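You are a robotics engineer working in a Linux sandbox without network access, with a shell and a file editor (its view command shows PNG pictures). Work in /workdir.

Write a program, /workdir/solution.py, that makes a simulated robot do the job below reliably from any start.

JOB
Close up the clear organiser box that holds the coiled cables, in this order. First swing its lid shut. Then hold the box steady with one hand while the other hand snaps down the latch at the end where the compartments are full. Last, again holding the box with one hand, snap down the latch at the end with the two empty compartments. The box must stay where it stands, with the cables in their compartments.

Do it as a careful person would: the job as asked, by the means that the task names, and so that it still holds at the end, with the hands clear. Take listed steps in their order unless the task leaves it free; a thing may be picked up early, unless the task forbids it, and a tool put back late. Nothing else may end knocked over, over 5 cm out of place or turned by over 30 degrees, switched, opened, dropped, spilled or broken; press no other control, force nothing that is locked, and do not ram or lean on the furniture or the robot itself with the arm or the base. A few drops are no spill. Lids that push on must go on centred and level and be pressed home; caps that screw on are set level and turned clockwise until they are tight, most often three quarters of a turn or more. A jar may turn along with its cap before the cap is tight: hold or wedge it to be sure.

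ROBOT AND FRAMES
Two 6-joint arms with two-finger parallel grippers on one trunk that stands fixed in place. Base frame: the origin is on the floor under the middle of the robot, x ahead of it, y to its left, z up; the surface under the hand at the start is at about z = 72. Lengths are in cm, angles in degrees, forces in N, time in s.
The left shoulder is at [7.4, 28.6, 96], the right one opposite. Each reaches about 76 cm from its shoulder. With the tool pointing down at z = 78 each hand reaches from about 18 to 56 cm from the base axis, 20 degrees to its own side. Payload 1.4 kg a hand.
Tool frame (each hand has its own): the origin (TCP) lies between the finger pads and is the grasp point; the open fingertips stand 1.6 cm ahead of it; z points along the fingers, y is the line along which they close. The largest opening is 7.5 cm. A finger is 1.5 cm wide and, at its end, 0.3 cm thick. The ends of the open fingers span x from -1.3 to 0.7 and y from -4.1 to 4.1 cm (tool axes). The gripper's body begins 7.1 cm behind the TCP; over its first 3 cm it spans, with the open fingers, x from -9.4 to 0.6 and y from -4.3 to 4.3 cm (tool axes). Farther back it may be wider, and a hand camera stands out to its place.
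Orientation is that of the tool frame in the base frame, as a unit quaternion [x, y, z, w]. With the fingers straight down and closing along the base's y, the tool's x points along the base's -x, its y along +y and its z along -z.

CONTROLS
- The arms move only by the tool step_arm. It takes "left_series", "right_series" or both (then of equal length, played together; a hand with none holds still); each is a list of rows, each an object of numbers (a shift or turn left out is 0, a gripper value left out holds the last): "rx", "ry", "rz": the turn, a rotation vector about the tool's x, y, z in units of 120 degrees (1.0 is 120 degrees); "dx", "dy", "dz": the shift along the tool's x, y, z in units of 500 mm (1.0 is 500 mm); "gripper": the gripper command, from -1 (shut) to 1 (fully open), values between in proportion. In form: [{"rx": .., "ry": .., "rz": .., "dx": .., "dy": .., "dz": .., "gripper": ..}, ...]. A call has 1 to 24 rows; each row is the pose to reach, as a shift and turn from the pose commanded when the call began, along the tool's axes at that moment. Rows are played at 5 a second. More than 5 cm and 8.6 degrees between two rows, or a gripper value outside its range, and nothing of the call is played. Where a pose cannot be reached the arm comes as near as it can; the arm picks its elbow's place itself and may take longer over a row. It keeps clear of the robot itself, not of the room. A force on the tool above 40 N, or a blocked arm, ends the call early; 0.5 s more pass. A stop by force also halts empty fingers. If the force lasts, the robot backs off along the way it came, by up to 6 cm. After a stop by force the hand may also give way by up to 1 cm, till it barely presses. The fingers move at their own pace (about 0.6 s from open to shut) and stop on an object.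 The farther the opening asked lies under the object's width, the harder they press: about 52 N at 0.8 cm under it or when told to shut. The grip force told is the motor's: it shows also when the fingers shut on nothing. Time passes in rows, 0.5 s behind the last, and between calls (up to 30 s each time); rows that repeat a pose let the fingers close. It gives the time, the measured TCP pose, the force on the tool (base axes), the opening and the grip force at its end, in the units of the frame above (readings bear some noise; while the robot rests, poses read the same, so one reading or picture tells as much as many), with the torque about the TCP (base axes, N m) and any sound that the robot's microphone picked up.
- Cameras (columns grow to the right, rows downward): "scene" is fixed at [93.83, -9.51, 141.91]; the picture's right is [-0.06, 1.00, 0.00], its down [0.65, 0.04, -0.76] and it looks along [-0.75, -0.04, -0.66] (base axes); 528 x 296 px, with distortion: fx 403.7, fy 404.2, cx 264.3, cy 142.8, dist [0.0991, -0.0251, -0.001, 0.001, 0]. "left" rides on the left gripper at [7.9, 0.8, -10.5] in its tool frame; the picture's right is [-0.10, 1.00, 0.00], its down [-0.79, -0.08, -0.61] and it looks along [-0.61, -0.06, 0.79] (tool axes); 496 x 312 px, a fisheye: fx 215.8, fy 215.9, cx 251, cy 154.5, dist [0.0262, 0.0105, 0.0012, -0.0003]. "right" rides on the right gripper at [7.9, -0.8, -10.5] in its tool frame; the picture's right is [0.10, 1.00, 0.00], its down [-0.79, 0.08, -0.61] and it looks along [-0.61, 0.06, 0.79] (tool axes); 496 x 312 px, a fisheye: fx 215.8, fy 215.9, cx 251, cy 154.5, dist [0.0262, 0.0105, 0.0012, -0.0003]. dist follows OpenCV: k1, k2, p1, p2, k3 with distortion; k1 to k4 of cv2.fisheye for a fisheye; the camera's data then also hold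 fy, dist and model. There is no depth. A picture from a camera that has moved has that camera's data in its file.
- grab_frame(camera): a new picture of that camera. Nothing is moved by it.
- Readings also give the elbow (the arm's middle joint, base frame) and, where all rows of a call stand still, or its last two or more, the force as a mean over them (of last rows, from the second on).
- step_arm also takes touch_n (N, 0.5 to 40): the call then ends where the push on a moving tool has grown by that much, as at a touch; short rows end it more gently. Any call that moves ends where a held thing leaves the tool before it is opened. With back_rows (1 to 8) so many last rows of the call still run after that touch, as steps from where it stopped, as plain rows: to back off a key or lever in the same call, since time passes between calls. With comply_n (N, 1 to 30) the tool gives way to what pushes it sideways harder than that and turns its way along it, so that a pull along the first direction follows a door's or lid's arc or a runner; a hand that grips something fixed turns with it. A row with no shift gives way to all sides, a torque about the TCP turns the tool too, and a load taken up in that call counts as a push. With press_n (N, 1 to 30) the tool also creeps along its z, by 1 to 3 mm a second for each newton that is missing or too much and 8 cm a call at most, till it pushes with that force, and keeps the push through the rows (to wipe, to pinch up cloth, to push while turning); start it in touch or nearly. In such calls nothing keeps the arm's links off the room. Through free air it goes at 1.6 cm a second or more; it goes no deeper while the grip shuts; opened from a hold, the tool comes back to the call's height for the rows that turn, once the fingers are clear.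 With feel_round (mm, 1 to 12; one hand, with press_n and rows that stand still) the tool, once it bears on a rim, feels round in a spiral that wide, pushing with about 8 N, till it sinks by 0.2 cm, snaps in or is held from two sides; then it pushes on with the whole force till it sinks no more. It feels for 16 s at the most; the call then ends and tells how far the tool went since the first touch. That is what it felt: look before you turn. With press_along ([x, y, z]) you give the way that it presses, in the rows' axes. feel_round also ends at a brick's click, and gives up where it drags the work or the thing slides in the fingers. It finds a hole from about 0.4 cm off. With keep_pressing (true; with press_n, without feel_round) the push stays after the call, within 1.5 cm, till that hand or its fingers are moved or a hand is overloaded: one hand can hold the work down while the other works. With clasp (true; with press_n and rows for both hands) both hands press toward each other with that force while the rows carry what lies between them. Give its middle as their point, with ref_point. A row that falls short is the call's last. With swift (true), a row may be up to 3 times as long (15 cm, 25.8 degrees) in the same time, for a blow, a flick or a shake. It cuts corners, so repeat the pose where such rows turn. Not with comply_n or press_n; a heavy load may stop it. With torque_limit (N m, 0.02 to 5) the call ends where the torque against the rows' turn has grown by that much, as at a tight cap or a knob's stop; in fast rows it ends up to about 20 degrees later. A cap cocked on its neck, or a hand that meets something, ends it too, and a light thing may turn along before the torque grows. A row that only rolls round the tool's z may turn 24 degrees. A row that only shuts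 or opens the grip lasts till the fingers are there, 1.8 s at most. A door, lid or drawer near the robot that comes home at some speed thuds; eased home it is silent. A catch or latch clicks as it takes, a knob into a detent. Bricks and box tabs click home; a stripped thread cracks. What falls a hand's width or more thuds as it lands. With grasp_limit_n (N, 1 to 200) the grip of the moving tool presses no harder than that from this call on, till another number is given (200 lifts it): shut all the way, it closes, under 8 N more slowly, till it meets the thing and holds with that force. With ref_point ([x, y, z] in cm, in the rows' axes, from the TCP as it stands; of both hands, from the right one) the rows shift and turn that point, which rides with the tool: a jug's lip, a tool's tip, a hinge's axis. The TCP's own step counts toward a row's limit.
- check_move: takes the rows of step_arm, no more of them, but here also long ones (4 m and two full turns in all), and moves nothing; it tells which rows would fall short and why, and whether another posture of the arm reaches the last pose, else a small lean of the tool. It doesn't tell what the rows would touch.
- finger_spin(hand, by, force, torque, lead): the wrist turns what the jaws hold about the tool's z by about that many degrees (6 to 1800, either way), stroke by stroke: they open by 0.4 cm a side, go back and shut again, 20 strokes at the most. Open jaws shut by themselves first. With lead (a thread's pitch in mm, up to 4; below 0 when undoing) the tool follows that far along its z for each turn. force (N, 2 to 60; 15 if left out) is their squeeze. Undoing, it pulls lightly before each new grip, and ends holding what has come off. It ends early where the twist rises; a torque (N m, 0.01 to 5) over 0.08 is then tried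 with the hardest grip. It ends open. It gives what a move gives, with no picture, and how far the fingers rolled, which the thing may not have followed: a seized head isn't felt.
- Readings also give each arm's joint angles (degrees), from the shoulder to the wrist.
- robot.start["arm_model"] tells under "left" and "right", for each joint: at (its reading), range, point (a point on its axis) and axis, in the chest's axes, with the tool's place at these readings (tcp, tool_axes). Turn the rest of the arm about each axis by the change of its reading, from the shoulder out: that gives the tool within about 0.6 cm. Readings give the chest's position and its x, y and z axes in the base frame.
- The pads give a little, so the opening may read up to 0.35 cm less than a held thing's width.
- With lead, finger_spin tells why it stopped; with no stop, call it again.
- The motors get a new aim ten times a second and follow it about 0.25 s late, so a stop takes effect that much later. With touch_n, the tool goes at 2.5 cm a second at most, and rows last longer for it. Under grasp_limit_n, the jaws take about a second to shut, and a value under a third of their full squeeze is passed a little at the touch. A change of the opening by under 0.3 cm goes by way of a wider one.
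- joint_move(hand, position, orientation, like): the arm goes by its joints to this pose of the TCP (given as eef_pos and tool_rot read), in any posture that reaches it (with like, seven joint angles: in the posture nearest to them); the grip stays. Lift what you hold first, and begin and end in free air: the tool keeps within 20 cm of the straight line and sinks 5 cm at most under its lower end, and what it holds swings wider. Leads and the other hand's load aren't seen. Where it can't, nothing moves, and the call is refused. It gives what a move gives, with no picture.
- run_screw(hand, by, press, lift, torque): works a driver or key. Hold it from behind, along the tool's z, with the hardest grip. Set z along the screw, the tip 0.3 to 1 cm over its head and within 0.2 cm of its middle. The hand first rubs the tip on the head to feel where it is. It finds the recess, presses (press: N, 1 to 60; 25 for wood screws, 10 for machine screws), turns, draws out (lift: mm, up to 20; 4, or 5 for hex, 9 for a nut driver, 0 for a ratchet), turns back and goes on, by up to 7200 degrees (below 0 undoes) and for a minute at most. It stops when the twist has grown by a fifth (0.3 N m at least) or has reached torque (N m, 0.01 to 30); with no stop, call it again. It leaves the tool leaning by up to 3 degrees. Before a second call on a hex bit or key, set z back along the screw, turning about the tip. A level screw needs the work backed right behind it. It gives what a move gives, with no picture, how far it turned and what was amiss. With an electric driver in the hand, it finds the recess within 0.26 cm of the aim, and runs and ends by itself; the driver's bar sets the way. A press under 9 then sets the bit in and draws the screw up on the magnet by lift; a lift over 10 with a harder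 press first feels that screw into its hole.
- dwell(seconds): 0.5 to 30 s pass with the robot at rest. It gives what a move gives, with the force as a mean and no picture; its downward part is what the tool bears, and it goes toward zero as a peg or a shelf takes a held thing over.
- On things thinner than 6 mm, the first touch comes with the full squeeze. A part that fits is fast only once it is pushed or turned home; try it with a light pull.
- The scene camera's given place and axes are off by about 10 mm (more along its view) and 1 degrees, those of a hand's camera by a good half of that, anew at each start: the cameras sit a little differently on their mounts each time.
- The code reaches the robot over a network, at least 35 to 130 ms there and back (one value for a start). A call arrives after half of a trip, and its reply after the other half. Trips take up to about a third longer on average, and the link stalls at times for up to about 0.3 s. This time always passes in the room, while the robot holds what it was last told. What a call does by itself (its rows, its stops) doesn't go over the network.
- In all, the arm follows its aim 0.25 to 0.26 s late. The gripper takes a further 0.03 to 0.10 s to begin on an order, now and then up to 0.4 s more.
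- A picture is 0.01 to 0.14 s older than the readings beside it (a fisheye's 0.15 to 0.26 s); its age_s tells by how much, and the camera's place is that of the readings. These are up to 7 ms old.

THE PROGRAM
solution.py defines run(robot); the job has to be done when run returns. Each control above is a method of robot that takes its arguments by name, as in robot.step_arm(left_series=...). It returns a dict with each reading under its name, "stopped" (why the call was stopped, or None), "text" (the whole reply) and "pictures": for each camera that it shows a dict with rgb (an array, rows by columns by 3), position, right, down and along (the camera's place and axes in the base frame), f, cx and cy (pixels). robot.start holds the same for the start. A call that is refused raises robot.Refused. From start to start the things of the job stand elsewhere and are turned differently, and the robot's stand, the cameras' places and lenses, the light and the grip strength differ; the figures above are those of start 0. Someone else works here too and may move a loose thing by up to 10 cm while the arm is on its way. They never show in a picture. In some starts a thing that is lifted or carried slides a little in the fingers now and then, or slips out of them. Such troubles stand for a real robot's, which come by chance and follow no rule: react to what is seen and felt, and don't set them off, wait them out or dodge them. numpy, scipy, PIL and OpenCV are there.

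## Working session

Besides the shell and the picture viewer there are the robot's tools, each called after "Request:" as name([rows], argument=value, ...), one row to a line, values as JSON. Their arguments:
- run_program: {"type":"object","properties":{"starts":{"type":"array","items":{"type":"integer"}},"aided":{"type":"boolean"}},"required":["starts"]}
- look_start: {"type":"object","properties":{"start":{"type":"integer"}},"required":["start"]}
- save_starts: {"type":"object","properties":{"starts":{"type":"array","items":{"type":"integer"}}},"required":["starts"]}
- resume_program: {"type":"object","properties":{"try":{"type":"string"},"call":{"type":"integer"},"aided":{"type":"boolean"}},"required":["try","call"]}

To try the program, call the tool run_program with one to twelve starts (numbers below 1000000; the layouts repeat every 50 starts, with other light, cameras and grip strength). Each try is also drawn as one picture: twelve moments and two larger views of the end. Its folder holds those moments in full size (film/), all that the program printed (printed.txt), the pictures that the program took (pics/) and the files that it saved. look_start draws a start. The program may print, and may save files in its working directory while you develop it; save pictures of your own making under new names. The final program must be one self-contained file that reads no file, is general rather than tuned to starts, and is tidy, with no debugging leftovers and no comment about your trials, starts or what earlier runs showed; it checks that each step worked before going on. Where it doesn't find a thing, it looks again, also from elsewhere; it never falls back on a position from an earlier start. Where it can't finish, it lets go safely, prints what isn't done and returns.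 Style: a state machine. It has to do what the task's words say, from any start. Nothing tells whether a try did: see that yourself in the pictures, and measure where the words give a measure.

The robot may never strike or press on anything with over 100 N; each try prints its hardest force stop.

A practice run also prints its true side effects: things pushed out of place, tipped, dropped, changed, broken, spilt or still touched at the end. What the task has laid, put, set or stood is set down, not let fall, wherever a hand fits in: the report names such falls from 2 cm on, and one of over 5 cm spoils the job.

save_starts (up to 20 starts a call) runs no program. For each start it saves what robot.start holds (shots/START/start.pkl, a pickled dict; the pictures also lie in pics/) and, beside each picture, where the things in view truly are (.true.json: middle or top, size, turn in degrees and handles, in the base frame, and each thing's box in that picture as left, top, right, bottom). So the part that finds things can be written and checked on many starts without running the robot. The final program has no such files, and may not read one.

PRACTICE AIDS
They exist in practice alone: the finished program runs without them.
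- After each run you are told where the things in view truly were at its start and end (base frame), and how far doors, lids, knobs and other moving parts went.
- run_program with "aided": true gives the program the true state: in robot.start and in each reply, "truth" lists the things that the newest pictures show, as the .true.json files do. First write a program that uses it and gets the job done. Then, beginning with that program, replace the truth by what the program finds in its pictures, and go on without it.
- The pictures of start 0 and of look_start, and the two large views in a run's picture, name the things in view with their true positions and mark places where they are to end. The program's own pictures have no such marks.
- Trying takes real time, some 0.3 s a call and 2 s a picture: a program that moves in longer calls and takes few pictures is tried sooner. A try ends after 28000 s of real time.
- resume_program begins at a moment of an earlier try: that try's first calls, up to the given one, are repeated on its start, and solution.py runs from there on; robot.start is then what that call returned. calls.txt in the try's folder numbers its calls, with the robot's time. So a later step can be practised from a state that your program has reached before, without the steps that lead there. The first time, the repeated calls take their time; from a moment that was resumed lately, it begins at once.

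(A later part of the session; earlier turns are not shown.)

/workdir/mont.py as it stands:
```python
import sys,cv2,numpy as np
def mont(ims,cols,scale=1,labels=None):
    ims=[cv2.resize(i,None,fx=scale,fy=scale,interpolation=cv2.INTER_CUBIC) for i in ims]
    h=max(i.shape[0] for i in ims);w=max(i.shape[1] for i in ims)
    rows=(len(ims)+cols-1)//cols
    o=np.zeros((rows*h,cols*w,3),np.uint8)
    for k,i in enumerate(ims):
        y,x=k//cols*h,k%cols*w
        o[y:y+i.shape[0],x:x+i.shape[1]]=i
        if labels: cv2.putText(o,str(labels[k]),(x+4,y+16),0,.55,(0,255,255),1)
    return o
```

```bash
cd /workdir; cat src/b_arm.py src/e_plan.py
```

```text
# -------------------------------------------------------------------------------- arms

class Arm:
    """One arm: its kinematics, its latest readings and the moves of its fingertip."""

    JOINTS = [0, 1, 3, 4, 5, 6]

    def __init__(self, robot, side):
        self.robot, self.side, self.sign = robot, side, SIDES[side]
        start = robot.start
        model = start["arm_model"][side]
        chest = frame(np.transpose(start["chest axes"]), start["chest position"])
        self.zero = np.radians(model["at"])[self.JOINTS]
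        self.limits = np.radians(model["range"])[self.JOINTS].T
        self.points = apply(chest, model["point"])[self.JOINTS]
        axes = np.array(model["axis"])[self.JOINTS] @ chest[:3, :3].T
        self.axes = axes / np.linalg.norm(axes, axis=1, keepdims=True)
        self.twists = np.zeros((6, 4, 4))
        self.twists[:, :3, :3] = np.cross(np.eye(3), self.axes[:, None])
        self.twists[:, :3, 3] = np.cross(self.points, self.axes)
        self.twists_squared = self.twists @ self.twists
        tool_axes = Rotation.from_matrix(np.transpose(model["tool_axes"])).as_matrix()
        self.zero_pose = chest @ frame(tool_axes, model["tcp"])
        self.read(start)
        self.aim = self.joints
        self.rotation = self.pose[:3, :3]
        self.mount = np.linalg.inv(self.pose) @ camera_pose(start["pictures"][side])
        self.partner, self.clicks, self.way_out, self.tried = None, 0, [], []
        self.eye, self.box, self.skew = None, None, np.eye(3)

    def chain(self, joints):
        """The tool pose, and each joint's point and axis, for joint angles (..., 6)."""
        angles = (joints - self.zero)[..., None, None]
        links = np.eye(4) + np.sin(angles) * self.twists + (1 - np.cos(angles)) * self.twists_squared
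        for i in range(1, 6):
            links[..., i, :, :] = links[..., i - 1, :, :] @ links[..., i, :, :]
        points = (links[..., :3, :3] @ self.points[..., None])[..., 0] + links[..., :3, 3]
        axes = (links[..., :3, :3] @ self.axes[..., None])[..., 0]
        return links[..., 5, :, :] @ self.zero_pose, points, axes

    def solve(self, rotation, tip, seed):
        """Joint angles that put the fingertip there, and whether they do."""
        goal = frame(rotation, tip)
        joints = np.broadcast_to(seed, goal.shape[:-2] + (6,))
        for _ in range(40):
            pose, points, axes = self.chain(joints)
            here = apply(pose, TIP)
            twist = np.cross(pose[..., :3, :3], goal[..., :3, :3], axis=-2).sum(-1) / 2
            error = np.concatenate([goal[..., :3, 3] - here, 20 * twist], -1)
            miss = np.linalg.norm(error, axis=-1)
            if miss.max() < 0.005:
                break
            effect = np.concatenate([np.cross(axes, here[..., None, :] - points), 20 * axes], -1)
            normal = effect @ np.swapaxes(effect, -1, -2) + np.eye(6)
            step = np.linalg.solve(normal, effect @ error[..., None])[..., 0]
            step *= 0.4 / np.maximum(0.4, np.abs(step).max(-1, keepdims=True))
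            joints = np.clip(joints + step, *self.limits)
        return joints, miss < 0.05

    def seed(self, tip):
        """An elbow-up posture that points at the given place."""
        swing = (self.bearing(tip) - self.bearing(self.points[3])) * self.axes[0, 2]
        return np.r_[self.zero[0] + np.radians(swing), np.radians([30, 70, 60, 90, 0])]

    def bearing(self, point):
        return np.degrees(np.arctan2(*(point - self.points[0])[1::-1]))

    def balls(self, joints):
        """Centres and radii of balls that enclose the hand and the forearm."""
        pose, points, _ = self.chain(joints)
        elbow, wrist = points[..., 2:3, :], points[..., 3:4, :]
        forearm = wrist + (elbow - wrist) * np.linspace(0, 1, 5)[:, None]
        centres = np.concatenate([apply(pose, HAND_BALLS[:, :3]), points[..., 4:5, :], forearm], -2)
        return centres, np.r_[HAND_BALLS[:, 3], np.full(6, 4.8)]

    def deflection(self, joints, force):
        """How far the joints must be told beyond their place for the tip to exert that force."""
        pose, points, axes = self.chain(joints)
        levers = np.cross(axes, apply(pose, TIP)[..., None, :] - points) / 100
        return levers @ force / STIFFNESS

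    def read(self, reply):
        side = self.side
        rotation = Rotation.from_quat(reply[f"{side}_tool_rot"]).as_matrix()
        self.pose = frame(rotation, reply[f"{side}_eef_pos"])
        self.tip = apply(self.pose, TIP)
        self.opening = reply[f"{side}_gripper_width"]
        angles = np.radians(reply[f"{side}_joint angles"])[self.JOINTS]
        self.joints, _ = self.solve(rotation, self.tip, angles)

    def command(self, control, **arguments):
        """Runs a control and reads both arms. A move that falls short is a setback."""
        reply = getattr(self.robot, control)(**arguments)
        self.read(reply)
        self.partner.read(reply)
        self.clicks += reply["text"].count("click")
        if reply["stopped"]:
            self.aim, self.partner.aim = self.joints, self.partner.joints
            raise Setback(f"the {self.side} arm was stopped: {reply['stopped']}")
        if "out of reach" in reply["text"]:
            self.aim = self.joints
            raise Setback(f"the {self.side} arm fell short of a pose")

    def rows(self, path, **grip):
        """The rows that take the arm through these joint angles."""
        steps = np.linalg.inv(self.chain(self.aim)[0]) @ self.chain(np.array(path))[0]
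        turns = np.degrees(rotation_vector(steps[:, :3, :3])) / 120
        values = np.c_[turns, steps[:, :3, 3] / 50].tolist()
        self.aim = path[-1]
        names = ("rx", "ry", "rz", "dx", "dy", "dz")
        return {f"{self.side}_series": [dict(zip(names, row), **grip) for row in values]}

    def play(self, path, **grip):
        for first in range(0, len(path), 24):
            self.command("step_arm", **self.rows(path[first:first + 24], **grip))

    def set_fingers(self, value):
        self.play([self.aim] * 7, gripper=value)

    def travel(self, rotation, tip):
        """Swings through free air to a new posture."""
        joints, reachable = self.solve(rotation, tip, self.seed(tip))
        if not reachable:
            raise Setback(f"the {self.side} arm cannot reach its next posture")
        self.command("joint_move", hand=self.side, position=(tip - rotation @ TIP).tolist(),
                     orientation=Rotation.from_matrix(rotation).as_quat().tolist(),
                     like=np.insert(np.degrees(joints), 2, 0.0).tolist())
        self.aim, self.rotation = joints, rotation

    def park(self, lookout):
        tip, bearing, tilt = lookout
        self.travel(tool_rotation(self.sign * bearing, tilt, 0), np.multiply(tip, [1, self.sign, 1]))

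    def come_near(self, box, rotation, spot, lid, flaps):
        """Goes to a spot above the box and finds the box from there."""
        self.tried.append(rotation)
        self.travel(rotation, apply(box, spot))
        self.box = box
        return self.locate(lid, flaps, FIRST_LOOK)

    def glide(self, tip, stride=1.5):
        """Moves the fingertip along a straight line, leading each joint by its friction lag."""
        count = int(np.ceil(np.linalg.norm(tip - self.tip) / stride + 1e-6))
        line = np.linspace(self.tip, tip, count + 1)[1:]
        path, _ = self.solve(self.rotation, line, self.joints)
        path = path + FRICTION_LAG * np.tanh((path[-1] - self.joints) / np.radians(0.2))
        self.play(np.clip([*path, path[-1]], *self.limits))

    def place(self, spot, stride=1.5, tolerance=0.15):
        """Glides to a spot of the box and corrects what the readings show is missing."""
        goal = tip = apply(self.box, spot)
        for _ in range(4):
            self.glide(goal, stride)
            miss = np.linalg.norm(tip - self.tip)
            if miss < tolerance or miss > 1.5:
                break
            goal = goal + 0.4 * (tip - self.tip)
        if miss > max(tolerance, 0.6):
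            raise Setback(f"the {self.side} fingertip stays {miss:.1f} cm off its place")

    def spot(self):
        """Where the fingertip is in the box frame."""
        return apply(np.linalg.inv(self.box), self.tip)

    def ease(self, goal):
        """Takes the commanded joint angles to a goal in small steps."""
        count = 1 + int(np.abs(goal - self.aim).max() / 0.026)
        self.play([*np.linspace(self.aim, goal, count + 1)[1:], goal])

    def press(self, tip, force):
        """Lets the fingertip exert a force (N) at that place, by the spring of the joints."""
        joints, _ = self.solve(self.rotation, tip, self.joints)
        self.ease(np.clip(joints + self.deflection(joints, force), *self.limits))

    def hold_force(self, joints):
        """The downward force that this posture affords before its command lies too far off."""
        poses, _, _ = self.chain(np.array([joints, joints + self.deflection(joints, -UP)]))
        return min(HOLD_FORCE, MAX_GIVE / np.linalg.norm(poses[1, :3, 3] - poses[0, :3, 3]))

    def exerted(self):
        """The fingertip's force as the joints' deflection shows it."""
        per_newton = np.transpose([self.deflection(self.joints, axis) for axis in np.eye(3)])
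        return np.linalg.lstsq(per_newton / FRICTION_LAG[:, None],
                               (self.aim - self.joints) / FRICTION_LAG, rcond=None)[0]

    def withdraw(self):
        """Takes any load off the fingertip and leaves the box by the way noted."""
        if self.way_out:
            self.ease(self.joints)
        while self.way_out:
            self.glide(self.tip + self.way_out.pop(0), 2.5)

    def picture(self):
        self.command("dwell", seconds=0.5)
        return self.robot.grab_frame(camera=self.side)["pictures"][self.side]

    def calibrate(self):
        """Finds from the open fingers how the hand's camera sits, then shuts them."""
        self.set_fingers(1.0)
        pictures = [self.picture()]
        self.park(LOOKOUTS[0])
        pictures.append(self.picture())
        self.mount = find_mount(pictures, self.mount, self.opening)
        self.set_fingers(-1.0)
        self.eye = View(pictures[0], free=clear_of_fingers(pictures[0], self.mount))

    def view(self):
        picture = self.picture()
        return View(picture, self.pose @ self.mount, self.eye.free)

    def locate(self, lid, flaps, spreads):
        """Finds the box from the fingertip, so that errors of the arm's readings drop out.

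        self.box is where the box lies in terms of these readings; self.skew is how far the
        hand truly stands turned from them.
        """
        view = self.view()
        guess = pivot(self.skew, self.tip) @ self.box
        sighting = best_sighting(view, guess, self.tip, spreads, lid, flaps)
        if sighting.quality < GOOD_FIT or np.linalg.norm((sighting.pose - guess)[:3, 3]) > 7.0:
            raise Setback(f"the {self.side} hand does not see the box where it was")
        self.skew = sighting.pose[:3, :3] @ self.box[:3, :3].T
        self.box = pivot(self.skew.T, self.tip) @ sighting.pose
        return sighting


# ---------------------------------------------------------------------------- postures

def postures(arm, box, spots, bearings, tilts, rolls):
    """Tool rotations with which the fingertip reaches all these spots of the box.

    The hand works at the first spot and looks from the last. Gives the rotations, their tilts,
    the joint angles at the first spot, and costs for a strained arm, a poor view or a
    rotation that has been tried before.
    """
    tips = apply(box, spots)
    bearing, tilt, roll = grid(bearings, tilts, rolls)
    rotation = tool_rotation(bearing, tilt, arm.sign * roll)
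    joints, reached = arm.solve(rotation, tips[:, None], arm.seed(tips[0]))
    slack = np.degrees(np.minimum(joints - arm.limits[0], arm.limits[1] - joints)).min(0)
    centres, radii = arm.balls(joints[0])
    lowest = (centres[:, 2:, 2] - radii[2:]).min(-1)
    floor = min(tips[0, 2] + 0.5, BENCH_Z + LID_TOP + 1)
    usable = reached.all(0) & (slack.min(-1) > 7) & (lowest > floor)

    cameras = frame(rotation, tips[-1] - rotation @ TIP) @ arm.mount
    outline = np.transpose(grid(np.linspace(-1, 1, 3) * HALF[0], np.linspace(-1, 1, 5) * HALF[1], [RIM]))
    hidden = 1 - arm.eye.sample(arm.eye.free, apply(np.linalg.inv(cameras) @ box, outline)).mean(-1)
    cost = (np.abs(np.degrees(joints[0, :, 4]) - 90) / 60 + np.maximum(0, 30 - slack[:, 2]) / 12
            + 5 * hidden)
    for tried in arm.tried:
        cost += 1.5 * np.exp(-((rotation - tried) ** 2).sum((1, 2)) / 0.4)
    return rotation[usable], tilt[usable], joints[0, usable], cost[usable]


def plan_hook(arms, box, edge):
    """Chooses the hand, its rotation and the part of the lid's top edge to pull on."""
    options = []
    for arm in arms:
        for across in (0.0, 8.2 * arm.sign):
            spot = edge + [0, across, 0]
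            bearings = arm.bearing(apply(box, spot)) + np.array([-15, 0, 15])
            rotations, tilts, joints, cost = postures(
                arm, box, spot + [*HOOK_STROKE[[1, 0, 2]], HOOK_LOOKOUT], bearings,
                np.arange(15, 71, 5), np.arange(0, 91, 15))
            centres, radii = arm.balls(joints)
            from_hinge = (centres - apply(box, HINGE)) @ box[:3, :3]
            room = (np.hypot(from_hinge[..., 0], from_hinge[..., 2]) - radii)[:, 2:].min(-1)
            cost = cost + np.abs(tilts - 30) / 20 + 0.25 * abs(across) + np.maximum(0, 15 - room) / 2
            options += [(c, arm, rotation, spot) for c, rotation in zip(cost, rotations)]
    if not options:
        raise Setback("the top of the lid is out of reach")
    return min(options, key=lambda option: option[0])[1:]


def plan_latch(snapper, holder, box, end):
    """Chooses both hands' rotations and the holder's spot so that the hands keep apart."""
    rotations, tilts, joints, cost = postures(
        snapper, box, np.multiply([LATCH_TOUCH, LATCH_LOOKOUT], [1, end, 1]),
        heading(box) + np.arange(-50, 51, 10), np.arange(20, 61, 5), np.arange(30, 121, 15))
    in_box = box[:3, :3].T @ rotations
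    edges = FINGER_EDGES @ np.swapaxes(in_box, 1, 2)
    tip_leads = (edges[..., 0].max(-1) < 0.0) & (edges[..., 2].min(-1) > 0.35)
    flatness = np.abs(in_box[:, 0, 1]) / np.linalg.norm(in_box[:, :2, 1], axis=1)
    cost = cost + np.abs(tilts - 30) / 20 + 3 * (1 - flatness)
    best = [i for i in np.argsort(cost) if tip_leads[i]][:100]
    if not best:
        raise Setback("the latch is out of reach")
    rotations, cost = rotations[best], cost[best]
    centres, radii = snapper.balls(joints[best])

    options = []
    for x, y in ((1.0, 3.0), (3.2, 1.5), (0.0, 0.0), (3.2, -1.5), (1.0, -3.0)):
        hold = np.array([x, y * end, LID_TOP])
        bearings = holder.bearing(apply(box, hold)) - holder.sign * np.array([0, 15, 30, 45])
        for rotation, _, posture, strain in zip(*postures(
                holder, box, [hold, hold + APPROACH * UP], bearings, np.arange(5, 61, 5), [0, 35, 70])):
            force = holder.hold_force(posture)
            grip = force / HOLD_FORCE / np.hypot(1, (LATCH_PIVOT[1] - y) / 9)
            loaded = posture + holder.deflection(posture, -force * UP)
            others = holder.balls(np.array([posture, loaded]))[0].reshape(-1, 3)
            apart = cdist(centres.reshape(-1, 3), others).reshape(len(best), len(radii), -1)
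            gap = (apart - radii[:, None] - np.tile(radii, 2)).min((1, 2))
            total = cost + strain - 5 * np.log(grip) + np.maximum(0, 6 - gap) / 1.5
            options += [(total[i], rotations[i], rotation, hold) for i in np.flatnonzero(gap > 1.5)]
    if not options:
        raise Setback("the two hands do not fit at the box")
    return min(options, key=lambda option: option[0])[1:]


def plan_check(arm, box, end):
    """Chooses a rotation and a spot from which the hand's camera looks down the latch's wall."""
    latch, options = LATCH_PIVOT * [1, end, 1], []
    for spot in np.transpose(grid([-6.0, -3.0, 0.0, 3.0], [2.0 * end, 6.0 * end], [CHECK_HEIGHT])):
        rotations, tilts, _, cost = postures(
            arm, box, [spot], heading(box) + np.arange(-60, 61, 15), np.arange(10, 61, 10),
            np.arange(45, 136, 15))
        cameras = frame(rotations, apply(box, spot) - rotations @ TIP) @ arm.mount
        off_wall = np.abs(apply(np.linalg.inv(box), cameras[:, :3, 3])[:, 0] - CHECK_PLANE)
        round_flap = latch + np.transpose(grid([-3.0, 0.0, 2.0], [-3.0, 0.0, 3.0], [0.0]))
        in_view = arm.eye.sample(arm.eye.free, apply(np.linalg.inv(cameras) @ box, round_flap))
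        cost = cost + off_wall / 2 + 10 * (1 - in_view.mean(-1))
        options += [(c, rotation, spot) for c, rotation in zip(cost, rotations)]
    if not options:
        raise Setback("the hand cannot get above the latch to look at it")
    return min(options, key=lambda option: option[0])[1:]
```

```bash
cd /workdir; cat src/f_job.py src/x_dev.py; cat lg.sh
```

```text
# ----------------------------------------------------------------------------- the job

class Job:
    """The state machine. Each state does one step, checks it and gives the next state."""

    def __init__(self, robot):
        self.robot = robot
        self.arms = left, right = Arm(robot, "left"), Arm(robot, "right")
        left.partner, right.partner = right, left
        self.box, self.lid, self.fullness, self.ends = None, None, 0.0, None
        self.flaps = {1: FLAP_OPEN, -1: FLAP_OPEN}
        self.snapper = self.holder = self.hold = self.awaited_clicks = None
        self.setbacks, self.strokes, self.looks = 0, 0, []

    def run(self):
        state = self.prepare
        while state and self.setbacks < MAX_SETBACKS:
            state = self.attempt(state)
        for _ in range(3):
            if self.attempt(self.stand_back) is None:
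                break
        self.report()

    def attempt(self, state):
        try:
            return state()
        except (Setback, self.robot.Refused) as trouble:
            print(f"Setback: {trouble}")
            self.setbacks += 1
            return self.prepare

    def report(self):
        steps = ["shut the lid", "snap the latch at the full end", "snap the latch at the empty end"]
        done = 0 if self.lid != SHUT else 1 if self.ends is None else 3 - len(self.ends)
        print("Not done: " + ", ".join(steps[done:]) if steps[done:] else "The box is closed up.")

    def stand_back(self):
        """Lets go, the pushing hand first, and parks both hands. Each setback brings a new view."""
        for arm in sorted(self.arms, key=lambda arm: arm is self.holder):
            arm.withdraw()
        for arm in self.arms:
            arm.park(LOOKOUTS[self.setbacks % len(LOOKOUTS)])

    def begin_step(self):
        self.looks = []
        for arm in self.arms:
            arm.tried, arm.clicks = [], 0

    def at_latch(self, spot):
        return spot * [1, self.ends[0], 1]

    def prepare(self):
        for arm in self.arms:
            if arm.eye is None:
                arm.calibrate()
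            arm.skew = np.eye(3)
        return self.survey

    def survey(self):
        """Finds the box and the state of its lid in all three cameras."""
        self.stand_back()
        views = [arm.view() for arm in self.arms]
        views.append(View(self.robot.grab_frame(camera="scene")["pictures"]["scene"]))
        sightings, lid = search_bench(views)
        qualities = np.array([sighting.quality for sighting in sightings]).clip(0)
        if qualities.max() < 1.4 * GOOD_FIT:
            raise Setback("the box is not in sight")
        places = [[*sighting.pose[:2, 3], heading(sighting.pose)] for sighting in sightings]
        x, y, turned = np.average(places, 0, qualities ** 4 * [1, 1, 4])
        self.box = frame(about("z", turned), [x, y, BENCH_Z])
        self.fullness += sum(sighting.fullness() for sighting in sightings)
        if self.ends is None:
            self.lid = lid
        if self.lid == FLAT:
            raise Setback("the lid lies flat on the bench, where no finger gets behind it")
        return self.shut_lid if self.lid == UPRIGHT else self.approach_latch

    def shut_lid(self):
        """Draws a fingertip over the lid's top edge from behind; the next survey checks it."""
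        if self.strokes == MAX_STROKES:
            return None
        edge = apply(lid_frame(UPRIGHT), LID_EDGE)
        arm, rotation, spot = plan_hook(self.arms, self.box, edge)
        sighting = arm.come_near(self.box, rotation, spot + HOOK_LOOKOUT, UPRIGHT, self.flaps)
        self.strokes += 1
        if sighting.shows_lid(UPRIGHT) < LID_SEEN / 2:
            self.lid = SHUT
            self.stand_back()
            return self.approach_latch
        spot = spot + apply(lid_frame(sighting.lid), LID_EDGE) - edge
        arm.way_out = [HOOK_LOOKOUT[2] * UP]
        arm.place(spot + HOOK_STROKE[0], 2.0, 1.0)
        for offset in HOOK_STROKE[1:] - 0.7 * (self.strokes - 1) * UP:
            arm.glide(apply(arm.box, spot + offset), 0.6)
        self.begin_step()
        return self.survey

    def approach_latch(self):
        """Brings the hand on the latch's side over it, and the other hand over the shut lid."""
        ends = self.ends or ([1, -1] if self.fullness > 0 else [-1, 1])
        self.snapper, self.holder = self.arms[::ends[0]]
        snapping, holding, self.hold = plan_latch(self.snapper, self.holder, self.box, ends[0])
        lookout = LATCH_LOOKOUT * [1, ends[0], 1]
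        sighting = self.snapper.come_near(self.box, snapping, lookout, SHUT, self.flaps)
        if self.ends is None and sighting.shows_lid(UPRIGHT) > LID_SEEN:
            self.lid = UPRIGHT
            self.stand_back()
            return self.shut_lid
        self.ends = ends
        self.holder.come_near(self.box, holding, self.hold + APPROACH * UP, SHUT, self.flaps)
        return self.hold_box

    def hold_box(self):
        """Sets the holding hand's fingertips on the lid and presses the box to the bench."""
        holder = self.holder
        holder.way_out = [APPROACH * UP]
        holder.place(self.hold + 1.5 * UP, tolerance=0.3)
        force = holder.hold_force(holder.joints)
        holder.press(holder.tip, -0.6 * force * UP)
        if holder.spot()[2] < LID_TOP - 1.0:
            raise Setback("the holding hand has missed the lid")
        holder.press(holder.tip, -force * (UP + BRACE * holder.box[:3, 0]))
        if holder.exerted()[2] > -0.6 * force:
            raise Setback("the holding hand does not bear on the lid")
        return self.fold_flap

    def fold_flap(self):
        """Strokes the latch's flap down until it hangs before the box's wall."""
        snapper = self.snapper
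        snapper.way_out = [-2.0 * snapper.box[:3, 0], 7.0 * UP]
        for _ in range(2):
            snapper.locate(SHUT, self.flaps, NEXT_LOOK)
            snapper.place(self.at_latch(LATCH_HOVER))
        self.flaps.pop(self.ends[0], None)
        self.awaited_clicks = max(2, snapper.clicks + 1)
        snapper.place(self.at_latch(LATCH_BELOW), 0.6, 0.3)
        return self.snap_flap

    def snap_flap(self):
        """Pushes the flap's end harder and harder. It clicks at a first notch, then as it snaps."""
        snapper = self.snapper
        tip = apply(snapper.box, self.at_latch(LATCH_TOUCH))
        way = snapper.box[:3, 0] - np.tan(np.radians(PUSH_DIP)) * UP
        for force in np.arange(1.0, PUSH_FORCE):
            if snapper.clicks >= self.awaited_clicks or snapper.spot()[0] > PUSH_LIMIT:
                break
            snapper.press(tip, force * way)
        return self.check_latch

    def check_latch(self):
        """Lets go and looks along the wall. Sound and sight must agree, or one outlast repeats."""
        snapper, end = self.snapper, self.ends[0]
        snapper.withdraw()
        self.holder.withdraw()
        self.holder.park(LOOKOUTS[0])
        rotation, spot = plan_check(snapper, snapper.box, end)
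        bulge = snapper.come_near(snapper.box, rotation, spot, SHUT, self.flaps).bulge(end)
        snapper.park(LOOKOUTS[0])
        self.looks.append(bulge < FLUSH_BULGE)
        heard = snapper.clicks >= 2
        if not (self.looks[-1] and (heard or sum(self.looks) > 1) or heard and len(self.looks) > 2):
            raise Setback(f"the latch is not surely snapped; it stands out {bulge:.1f} cm")
        self.flaps[self.ends.pop(0)] = 0.0
        self.begin_step()
        return self.approach_latch if self.ends else None


def run(robot):
    Job(robot).run()


# ---- development logging (not part of the final program)
import pickle,time
np.set_printoptions(precision=2,suppress=True,linewidth=200)
DRY=False
class Dev:
    def __init__(s,robot):
        s.robot=robot;s.start=robot.start;s.Refused=robot.Refused;s.truth={};s.n=0;s.upd(robot.start);s.t=0;s.b0=s.tb();s.lines=[];s.state=''
    def upd(s,rep):
        for t in rep.get('truth') or []: s.truth[t['name']]=t
    def log(s,*a):
        open('log.txt','a').write(' '.join(str(x) for x in a)+'\n')
    def __getattr__(s,control):
        real=getattr(s.robot,control)
        def f(**k):
            rep=real(**k);s.upd(rep);s.rep=rep
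            if control!='grab_frame':
                s.t=rep['t']
                ex=[l[:150] for l in rep['text'].split('\n') if not l.startswith(('left_','right_','chest','t:','right joints','left joints','stop'))]
                if (ex and control!='dwell') or rep['stopped']: s.log('     ',control,rep['t'],rep['stopped'],ex)
            else:
                A=s.job.arms;cam=k['camera']
                pickle.dump(dict(pic=rep['pictures'][cam],truth=dict(s.truth),cam=cam,tag=s.state,pose={a.side:a.pose for a in A},joints={a.side:a.joints for a in A},opening={a.side:a.opening for a in A},mount={a.side:a.mount for a in A},box={a.side:a.box for a in A},skew={a.side:a.skew for a in A},lid=s.job.lid,flaps=dict(s.job.flaps)),open(f'snap_{s.n:03d}_{cam}_{s.state}.pkl','wb'));s.n+=1
            return rep
        return f
    def tb(s):
        b=s.truth.get('clear organiser box')
        return frame(about('z',b['yaw']+90.),[*b['centre'][:2],72])@frame(position=[.24,0,0]) if b else np.eye(4)
    def tr(s):
        b=s.tb();return f"{[s.truth.get(k,{}).get('now') for k in('organiser box lid','left organiser box latch','right organiser box latch')]} d{apply(np.linalg.inv(s.b0),b[:3,3])[:2]} {heading(b)-heading(s.b0):.0f}"
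def run(robot):
    global search_bench,best_sighting
    D=Dev(robot);J=D.job=Job(D)
    def wrap(name):
        real=getattr(J,name)
        def f():
            D.state=name
            try: return real()
            except Exception as e: D.log('!!',e);raise
            finally: D.log('==',name,D.t,D.tr(),*([J.box[:2,3],heading(J.box).round(1),'true',D.tb()[:2,3],heading(D.tb()).round(),'lid',J.lid,'full %.2f'%J.fullness] if name=='survey' and J.box is not None else [J.flaps,J.snapper.clicks] if name=='check_latch' else [J.snapper.spot()] if name=='fold_flap' else [J.hold,J.holder.spot(),J.holder.exerted()@J.box[:3,:3]] if name=='hold_box' else []))
        setattr(J,name,f)
    for n in('prepare','survey','shut_lid','approach_latch','hold_box','fold_flap','snap_flap','check_latch'):wrap(n)
    ol=Arm.locate
    def locate(a,*x):
        old=a.box;S=ol(a,*x);R=a.rotation
        D.log('   see',D.n-1,a.side,'q %.2f'%S.quality,'lid %.0f u%.2f'%(S.lid,S.shows_lid(UPRIGHT)),'chg',apply(np.linalg.inv(old),a.box[:3,3]),'vs true',apply(np.linalg.inv(D.tb()),a.box[:3,3]),'skew',np.degrees(rotation_vector(a.skew)).round(1),'tilt %.0f'%np.degrees(np.arccos(-R[2,2])))
        return S
    Arm.locate=locate
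    obs=best_sighting
    def best_sighting(v,g,*x):
        S=obs(v,g,*x)
        if S.quality<=GOOD_FIT or np.linalg.norm((S.pose-g)[:3,3])>7:D.log('   poor',D.n-1,'%.2f'%S.quality,(S.pose-g)[:3,3])
        return S
    osb=search_bench
    def search_bench(v):
        S,lid=osb(v);D.log('   survey',*['%s %.0f q%.2f u%.2f fl%.2f f%.2f |'%(s.pose[:2,3].round(1),heading(s.pose),s.quality,s.shows_lid(UPRIGHT),s.shows_lid(FLAT),s.fullness()) for s in S]);return S,lid
    op=Arm.press
    def press(a,tip,f):
        op(a,tip,f);R=J.box[:3,:3]
        D.log('     press',a.side,'%.1f'%np.abs(f@R).max(),D.tr(),a.spot(),a.exerted()@R,*(['hold',J.holder.spot(),J.holder.exerted()@R] if a is J.snapper else []))
    Arm.press=press
    ofa=Sighting.bulge
    def fa(S,end):
        r=ofa(S,end);D.log('   BULGE %.2f'%r,'cam',np.linalg.inv(S.seen)[:3,3],D.tr());return r
    Sighting.bulge=fa
    if DRY:
        osn=J.snap_flap;done=set()
        def sn():
            if J.ends[0] in done:return osn()
            done.add(J.ends[0]);return J.check_latch
        J.snap_flap=sn
    J.run();D.log('END',D.t,D.tr())
# usage: lg.sh RUN [full]
for d in runs/$1_start*; do echo "#### $d"; if [ "$2" = full ]; then cut -c1-190 $d/log.txt | tr -s ' '; else python - $d/log.txt <<'P'
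import sys,re
L=[re.sub(' +',' ',l.strip()) for l in open(sys.argv[1])];o=[]
for i,l in enumerate(L):
    nx=[m for m in L[i+1:i+2]]
    if l.startswith('see'):w=l.split();o.append(f'{w[1]}{w[2][0]}:{w[4]}'+(' '+l[l.index('chg'):l.index('vs')] if re.search(r'chg \[([^\]]*)',l) and max(abs(float(x)) for x in re.search(r'chg \[([^\]]*)',l).group(1).split())>(2.5 if 'fold_flap' not in ''.join(m for m in L[i+1:] if m.startswith('=='))[:14] else .35) else ''));continue
    keep=l.startswith(('!!','poor','BULGE','END','== survey','== shut_lid')) or 'heard' not in l and l.startswith(('step_arm','joint_move')) or l.startswith('press') and nx and nx[0].startswith('== snap')
    if 'heard' in l:o.append(l[l.index('heard')+7:-2])
    if keep:print(' '.join(o),'>' if o else '',l[:150]);o=[]
P
fi; done
```

```bash
cd /workdir; sh lg.sh 020; cat vlib.py show.py
```

```text
#### runs/020_start1
thud > == survey 20.1 [-0.0, 88.0, 88.0] d[0. 0.] 0 [47.87 16.27] -13.8 true [47.63 16.14] -15.0 lid 0.0 full 0.43
7l:0.43 > poor 8 0.24 [-14.99 7.29 -0.87]
  !! the right hand does not see the box where it was
  == survey 49.7 [-0.0, 88.0, 88.0] d[0. 0.] 0 [47.54 16.58] -14.8 true [47.63 16.14] -15.0 lid 0.0 full 0.77
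12l:0.49 13r:0.24 chg [0.45 5.99 0.57]  > !! the right fingertip stays 2.6 cm off its place
  == survey 81.0 [-0.0, 88.0, 88.0] d[-0.01 0.42] 1 [48.11 16.36] -13.5 true [47.73 16.54] -14.0 lid 0.0 full 1.34
17l:0.43 18r:0.23 19l:0.39 20l:0.37 click click > press left 4.0 [-0.0, -0.0, 88.0] d[-0.03 0.51] 0 [-7.18 5.64 1.39] [ 3.29 -0.1 -1.46] hold [2.5 1.1 3.69] [-1.03 -0.49 -5.63]
21l:0.48 > BULGE 0.46 cam [-6.5 7.2 19.65] [-0.0, 0.0, 87.9] d[-0.03 0.51] 0
22r:0.38 23l:0.52 24r:0.37 25r:0.33 click click > press right 5.0 [-0.0, 0.0, -0.0] d[-0.13 0.48] 0 [-6.9 -6.35 0.78] [ 3.87 -0.08 -2.08] hold [2.35 1.42 3.29] [ -2.48 0.07 -13.8 ]
26r:0.49 > BULGE 0.34 cam [ -6.5 -10.15 19.51] [-0.0, 0.0, 0.0] d[-0.23 0.46] 0
  END 202.2 [-0.0, 0.0, 0.0] d[-0.23 0.46] 0
#### runs/020_start15
  == survey 20.7 [86.4, None, None] d[-0. 0.] 0 [57.77 0.51] 31.2 true [55.01 0.02] 30.0 lid 86.0 full 0.36
7l:0.52 chg [-3.65 0.42 0.68]  thud > == shut_lid 44.1 [-0.0, 88.0, None] d[-0.01 -0.22] 0
  == survey 51.2 [-0.0, 88.0, None] d[-0.01 -0.22] 0 [57.55 0.47] 31.4 true [55.11 -0.18] 30.0 lid 0.0 full 0.67
11l:0.39 12r:0.42 13l:0.38 14l:0.37 click click > press left 7.0 [-0.0, -0.0, 87.9] d[ 0.31 -0.08] -5 [-5.68 6.93 1.13] [ 3.08 0.35 -1.61] hold [-1.07 -3.19 2.44] [-1.76 0.05 -8.56]
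15l:0.45 > BULGE 0.20 cam [-9.19 11.8 16.73] [-0.0, 0.0, 87.9] d[ 0.17 -0.12] -5
16r:0.40 chg [-2.61 2.39 0.81]  17l:0.37 chg [-2.64 0.04 1.08]  18r:0.41 19r:0.40 chg [ 0.34 0.4 -0.02]  click click > press right 5.0 [-0.0, 0.0, -0.0] d[ 0.09 -0.07] -5 [-7.03 -5.79 1.42] [ 3.53 0.13 -1.79] hold [-0.16 4.74 2.64] [ -1.78 -0.32 -10.74]
20r:0.40 > BULGE 0.32 cam [ -6.4 -11.56 17.28] [-0.0, 0.0, 0.0] d[ 0.09 -0.07] -5
  END 181.0 [-0.0, 0.0, 0.0] d[ 0.09 -0.07] -5
#### runs/020_start17
  == survey 19.8 [86.3, None, None] d[ 0. -0.] 0 [61.51 -4.63] -15.9 true [60.93 -4.36] -15.0 lid 86.0 full 0.46
7r:0.39 thud > == shut_lid 42.8 [-0.0, None, 88.0] d[ 0. -0.] 0
  == survey 49.7 [-0.0, None, 88.0] d[ 0. -0.] 0 [61.99 -4.65] -17.4 true [60.93 -4.36] -15.0 lid 0.0 full 0.80
11l:0.44 12r:0.43 13l:0.39 14l:0.41 chg [ 0.41 -0.11 0.28]  click, click 15l:0.40 > BULGE 0.36 cam [-6.47 18.1 12.14] [-0.0, 0.0, 87.9] d[-0.1 -0.03] 0
16r:0.37 17l:0.36 18r:0.37 19r:0.37 click > press right 8.0 [-0.0, 0.0, 15.7] d[ 0.63 -0.02] 5 [-5.83 -7.61 0.96] [ 3.27 0.29 -1.12] hold [0.31 3.21 3.51] [-1.43 0.1 -5.43]
20r:0.37 > BULGE 0.70 cam [ -9.14 -15.99 18.5 ] [-0.0, 0.0, 16.0] d[ 0.53 -0.04] 5
  !! the latch is not surely snapped; it stands out 0.7 cm
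  == survey 177.5 [-0.0, 0.0, 16.0] d[ 0.53 -0.04] 5 [61.17 -6.04] -10.5 true [61.44 -4.54] -10.0 lid 0.0 full 1.10
24r:0.34 25l:0.40 26r:0.35 27r:0.35 > press right 10.0 [-0.0, 0.0, 15.7] d[ 1.16 -0.04] 14 [-5.82 -7.14 1.46] [ 1.97 -1.03 0.73] hold [0.08 3.07 3.88] [-1.78 0.38 -6.81]
28r:0.36 > BULGE 0.30 cam [-11.09 -16.31 11.57] [-0.0, 0.0, 16.0] d[1.04 0.03] 14
  !! the latch is not surely snapped; it stands out 0.3 cm
  == survey 246.5 [-0.0, 0.0, 16.0] d[1.04 0.03] 14 [62.94 -4.82] -2.6 true [61.94 -4.6 ] -1.0 lid 0.0 full 1.49
32r:0.37 33l:0.38 34r:0.37 35r:0.39 > press right 6.0 [-0.0, 0.0, 15.3] d[1.81 0.25] 17 [-6.01 -6.22 1.84] [ 3.69 0.59 -2.59] hold [0.12 3.46 3.61] [-0.88 0.28 -6.87]
36r:0.37 > BULGE 0.85 cam [ -8.79 -11.23 17.95] [-0.0, 0.0, 16.0] d[1.81 0.25] 17
  !! the latch is not surely snapped; it stands out 0.9 cm
  == survey 318.1 [-0.0, 0.0, 16.0] d[1.81 0.25] 17 [63.23 -5.24] 0.2 true [62.74 -4.59] 2.0 lid 0.0 full 1.78
40r:0.34 41l:0.37 42r:0.33 43r:0.31 chg [ 0.2 0.35 -0.54]  > press right 10.0 [-0.0, 0.0, 15.6] d[2.12 0.24] 21 [-6.14 -6.23 1.9 ] [ 4.26 -0.36 -1.9 ] hold [0.04 3.12 3.65] [-0.79 -0.11 -6.72]
44r:0.41 > BULGE 0.75 cam [-6.5 -7.21 21.18] [-0.0, 0.0, 16.0] d[2.12 0.24] 21
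  !! the latch is not surely snapped; it stands out 0.8 cm
  == survey 400.6 [-0.0, 0.0, 16.0] d[2.12 0.24] 21 [62.91 -6.11] 7.1 true [63.04 -4.67] 6.0 lid 0.0 full 2.09
48r:0.34 chg [-0.57 3.04 -0.74]  49l:0.43 50r:0.33 51r:0.28 chg [ 0.25 1.02 -0.52]  > press right 7.0 [-0.0, 0.0, 16.0] d[2.31 0.3 ] 23 [-6.12 -5.86 2.07] [ 4.39 -0.01 -2.77] hold [2.34 1.65 3.6 ] [-1.78 1.13 -5.27]
52r:0.29 > BULGE 0.72 cam [ -6.5 -20.39 10.34] [-0.0, 0.0, 16.0] d[2.31 0.3 ] 23
  !! the latch is not surely snapped; it stands out 0.7 cm
  == survey 478.1 [-0.0, 0.0, 16.0] d[2.31 0.3 ] 23 [64.06 -5.2 ] 7.5 true [63.24 -4.67] 8.0 lid 0.0 full 2.52
56r:0.36 57l:0.37 58r:0.36 59r:0.38 > press right 6.0 [-0.0, 0.0, 15.5] d[3.4 0.83] 28 [-5.66 -6.1 1.91] [ 2.84 0.27 -1.37] hold [0.16 3.25 3.63] [-0.57 0.08 -7.01]
60r:0.41 > BULGE 0.72 cam [-8.53 -4.97 22.14] [-0.0, 0.0, 16.0] d[3.4 0.83] 28
  !! the latch is not surely snapped; it stands out 0.7 cm
  == survey 548.2 [-0.0, 0.0, 16.0] d[3.4 0.83] 28 [65.28 -4.78] 11.4 true [64.43 -4.45] 13.0 lid 0.0 full 2.81
64r:0.34 chg [-1.58 3.25 -0.94]  65l:0.38 66r:0.34 67r:0.26 chg [-0.21 2.44 -0.24]  > press right 6.0 [-0.0, 0.0, 16.0] d[3.31 0.8 ] 28 [-6.16 -6.64 2.05] [ 1.18 0. -0.82] hold [0.18 3.34 3.75] [-1.63 0.5 -5.73]
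68r:0.28 > BULGE -0.08 cam [ -6.5 -11.57 15.54] [-0.0, 0.0, 16.0] d[3.4 0.83] 28
  END 617.0 [-0.0, 0.0, 16.0] d[3.4 0.83] 28
#### runs/020_start19
  == survey 20.5 [86.2, None, None] d[0. 0.] 0 [69.59 -7.24] -15.2 true [67.53 -3.86] -15.0 lid 86.0 full 0.66
  poor 7 0.25 [ 3.79 9.61 -1.53]
  !! the right hand does not see the box where it was
  == shut_lid 31.7 [86.2, None, 88.0] d[0. 0.] 0
  == survey 41.5 [86.2, None, 88.0] d[0. 0.] 0 [69.61 -7.16] -14.8 true [67.53 -3.86] -15.0 lid 86.0 full 1.29
  poor 11 0.40 [1.78 8.03 4.07]
  !! the right hand does not see the box where it was
  == shut_lid 52.4 [86.2, None, 88.0] d[0. 0.] 0
  == survey 62.6 [86.2, None, 88.0] d[0. 0.] 0 [69.72 -6.75] -15.3 true [67.53 -3.86] -15.0 lid 86.0 full 2.17
  poor 15 0.24 [ 4.28 10. -3.3 ]
  !! the right hand does not see the box where it was
  == shut_lid 73.5 [86.2, None, 88.0] d[0. 0.] 0
  == survey 83.2 [86.2, None, 88.0] d[0. 0.] 0 [69.58 -7.23] -15.2 true [67.53 -3.86] -15.0 lid 86.0 full 2.85
  poor 19 0.09 [ 3.43 2.75 -0.49]
  !! the right hand does not see the box where it was
  == shut_lid 94.2 [86.2, None, 88.0] d[0. 0.] 0
  == survey 104.2 [86.2, None, 88.0] d[0. 0.] 0 [69.32 -7.18] -14.8 true [67.53 -3.86] -15.0 lid 86.0 full 3.47
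  poor 23 0.34 [1.71 5.89 6.77]
  !! the right hand does not see the box where it was
  == shut_lid 117.0 [86.2, None, 88.0] d[0. 0.] 0
  == survey 126.4 [86.2, None, 88.0] d[0. 0.] 0 [69.68 -6.86] -15.3 true [67.53 -3.86] -15.0 lid 86.0 full 4.24
  poor 27 0.31 [-0.2 6.73 2.02]
  !! the right hand does not see the box where it was
  == shut_lid 138.4 [86.2, None, 88.0] d[0. 0.] 0
  == survey 147.6 [86.2, None, 88.0] d[0. 0.] 0 [69.57 -7.22] -15.0 true [67.53 -3.86] -15.0 lid 86.0 full 4.86
  poor 31 0.11 [2.5 6.36 5.05]
  !! the right hand does not see the box where it was
  == shut_lid 158.4 [86.2, None, 88.0] d[0. 0.] 0
  == survey 168.2 [86.2, None, 88.0] d[0. 0.] 0 [69.27 -7.25] -15.0 true [67.53 -3.86] -15.0 lid 86.0 full 5.46
  poor 35 0.34 [1.49 6.03 6.13]
  !! the right hand does not see the box where it was
  == shut_lid 180.4 [86.2, None, 88.0] d[0. 0.] 0
  == survey 189.8 [86.2, None, 88.0] d[0. 0.] 0 [69.74 -6.83] -15.3 true [67.53 -3.86] -15.0 lid 86.0 full 6.29
  poor 39 0.33 [2.27 6. 6.38]
  !! the right hand does not see the box where it was
  == shut_lid 201.2 [86.2, None, 88.0] d[0. 0.] 0
  == survey 212.3 [86.2, None, 88.0] d[0. 0.] 0 [69.57 -7.25] -15.2 true [67.53 -3.86] -15.0 lid 86.0 full 6.94
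  poor 43 0.34 [-0.11 7.62 1.9 ]
  !! the right hand does not see the box where it was
  == shut_lid 223.3 [86.2, None, 88.0] d[0. 0.] 0
  END 230.8 [86.2, None, 88.0] d[0. 0.] 0
#### runs/020_start32
  == survey 20.5 [86.3, None, None] d[0. 0.] 0 [47.3 16.3] -15.3 true [48.63 15.04] -15.0 lid 86.0 full 0.76
7l:0.56 thud > == shut_lid 42.7 [-0.0, 88.0, None] d[0. 0.] 0
  == survey 49.6 [-0.0, 88.0, None] d[0. 0.] 0 [47.4 16.35] -15.5 true [48.63 15.04] -15.0 lid 0.0 full 1.20
11l:0.43 > poor 12 0.24 [-12.32 7.01 2.87]
  !! the right hand does not see the box where it was
  == survey 78.3 [-0.0, 88.0, 88.0] d[0. 0.] 0 [47.74 16.37] -15.2 true [48.63 15.04] -15.0 lid 0.0 full 1.47
16l:0.48 17r:0.30 18l:0.45 19l:0.44 click > press left 7.0 [-0.0, 15.4, 87.9] d[ 1.29 -0.19] -4 [-5.81 5.12 2.02] [ 2.48 -0.55 0.34] hold [ 2.01 -2.17 3.62] [-0.65 0.11 -8.55]
20l:0.45 > BULGE 0.70 cam [-8.94 6.18 18.93] [-0.0, 16.0, 87.9] d[ 1.29 -0.19] -4
  !! the latch is not surely snapped; it stands out 0.7 cm
  == survey 152.3 [-0.0, 16.0, 87.9] d[ 1.29 -0.19] -4 [48.88 15.32] -20.7 true [49.83 14.52] -19.0 lid 0.0 full 2.10
24l:0.46 25r:0.35 26l:0.38 27l:0.35 click > press left 8.0 [0.1, -0.0, 87.9] d[ 1.51 -0.24] -5 [-6.63 5.54 1.7 ] [ 5.4 -0.2 -2.13] hold [2.3 1.25 3.51] [-1.32 -1.89 -5.58]
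28l:0.57 > BULGE 0.25 cam [-6.5 11.97 20.38] [-0.0, 0.0, 87.9] d[ 1.51 -0.24] -5
29r:0.36 30l:0.48 31r:0.34 32r:0.34 click click 33r:0.46 > BULGE 0.30 cam [ -6.5 -12.13 19.84] [-0.0, 0.0, 0.0] d[ 1.29 -0.19] -5
  END 284.6 [-0.0, 0.0, 0.0] d[ 1.29 -0.19] -5
import pickle,json,sys,time,types,glob
for f in('a_base','c_cam','d_see'): exec(open(f'/workdir/src/{f}.py').read())
from mont import mont
np.set_printoptions(precision=2,suppress=True,linewidth=200)
def truebox(s):
    T={}
    for c in ['scene','left','right']:
        for t in json.load(open(f'shots/{s}/pics/000_{c}.true.json'))['things']: T.setdefault(t['name'],t)
    return tbox(T),T['organiser box lid']['now']
def tbox(T):
    b=T['clear organiser box'];return frame(about('z',b['yaw']+90.),[*b['centre'][:2],72])@frame(position=[.24,0,0])
def draw(view,parts,scale=3,crop=True,half=None):
    im=view.picture['rgb'][:,:,::-1].astype(float);pts=np.concatenate([project(view.picture,apply(p,e.points)) for e,p in parts])
    c=np.clip((pts.min(0)+pts.max(0))/2,0,[495,311]).astype(int);h=half or 80
    im=cv2.copyMakeBorder(im,h,h,h,h,0)[c[1]:c[1]+2*h,c[0]:c[0]+2*h]
    im=(255*np.clip(im/np.percentile(im,99.5),0,1)**.9).astype(np.uint8);im=cv2.resize(im,None,fx=scale,fy=scale,interpolation=cv2.INTER_CUBIC)
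    for k,(e,p) in enumerate(parts):
        for q in project(view.picture,apply(p,e.points)):
            cv2.circle(im,tuple(np.round(((q-c+h+.5)*scale-.5)*4).astype(int).tolist()),4,[(0,0,255),(0,200,0),(255,0,0),(255,0,255)][k%4],-1,cv2.LINE_AA,2)
    return im
def snaps(pat):
    for f in sorted(glob.glob(pat)):
        d=pickle.load(open(f,'rb'))
        if 'pose' in d: d['name']=f.split('/')[1][-7:]+f.split('snap')[1][:-4];yield d
def ang(d,k):return d['truth'].get(k,{}).get('now',88.)
def mounts(run):
    M={}
    for d in snaps(run+'/snap_*open.pkl'):
        m=find_mount([d['pic']],np.linalg.inv(d['pose'][d['cam']])@camera_pose(d['pic']),7.5);M[d['cam']]=m,clear_of_fingers(d['pic'],m)
    return M
def mkview(d,M):
    if d['cam']=='scene':return View(d['pic'])
    m,free=M[d['cam']];return View(d['pic'],d['pose'][d['cam']]@m,free)
def drawS(S,scale=2,half=100):
    P=np.linalg.inv(S.view.camera)@S.pose;L=P@lid_frame(S.lid)
    return draw(S.view,[(BODY,P),(LID,L)]+[(FLAP,L@flap_frame(e,a)) for e,a in S.flaps.items()],scale,half=half)
def dview(d):
    c=d['cam']
    if c=='scene':return View(d['pic'])
    return View(d['pic'],d['pose'][c]@d['mount'][c],clear_of_fingers(d['pic'],d['mount'][c]))
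def dguess(d):
    c=d['cam'];tip=apply(d['pose'][c],TIP);return pivot(d['skew'][c],tip)@d['box'][c],tip
def dflaps(d):return {1:ang(d,'left organiser box latch'),-1:ang(d,'right organiser box latch')}
def snap(run,i):return next(snaps(f'runs/{run}/snap_{i:03d}*.pkl'))
import sys,glob,pickle
from mont import *
run=sys.argv[1];sel=sys.argv[2].split(',') if len(sys.argv)>2 and sys.argv[2]!='all' else None
cols=int(sys.argv[3]) if len(sys.argv)>3 else 3;sc=float(sys.argv[4]) if len(sys.argv)>4 else 1
fs=sorted(glob.glob(f'runs/{run}*/**/snap_*.pkl',recursive=True))
if sel: fs=[f for f in fs if str(int(f.split('snap_')[1][:3])) in sel]
ims=[(255*(pickle.load(open(f,'rb'))['pic']['rgb'][:,:,::-1]/255.)**.75).astype(np.uint8) for f in fs]
cv2.imwrite('v/a.png',mont(ims,cols,sc,[f.split('/')[1][:3]+' '+f.split('snap_')[1][:-4] for f in fs]))
```

```bash
cd /workdir; python show.py 020_start19 4,5,6,7,11,23 3 1.2
```

```text
(no output)
```

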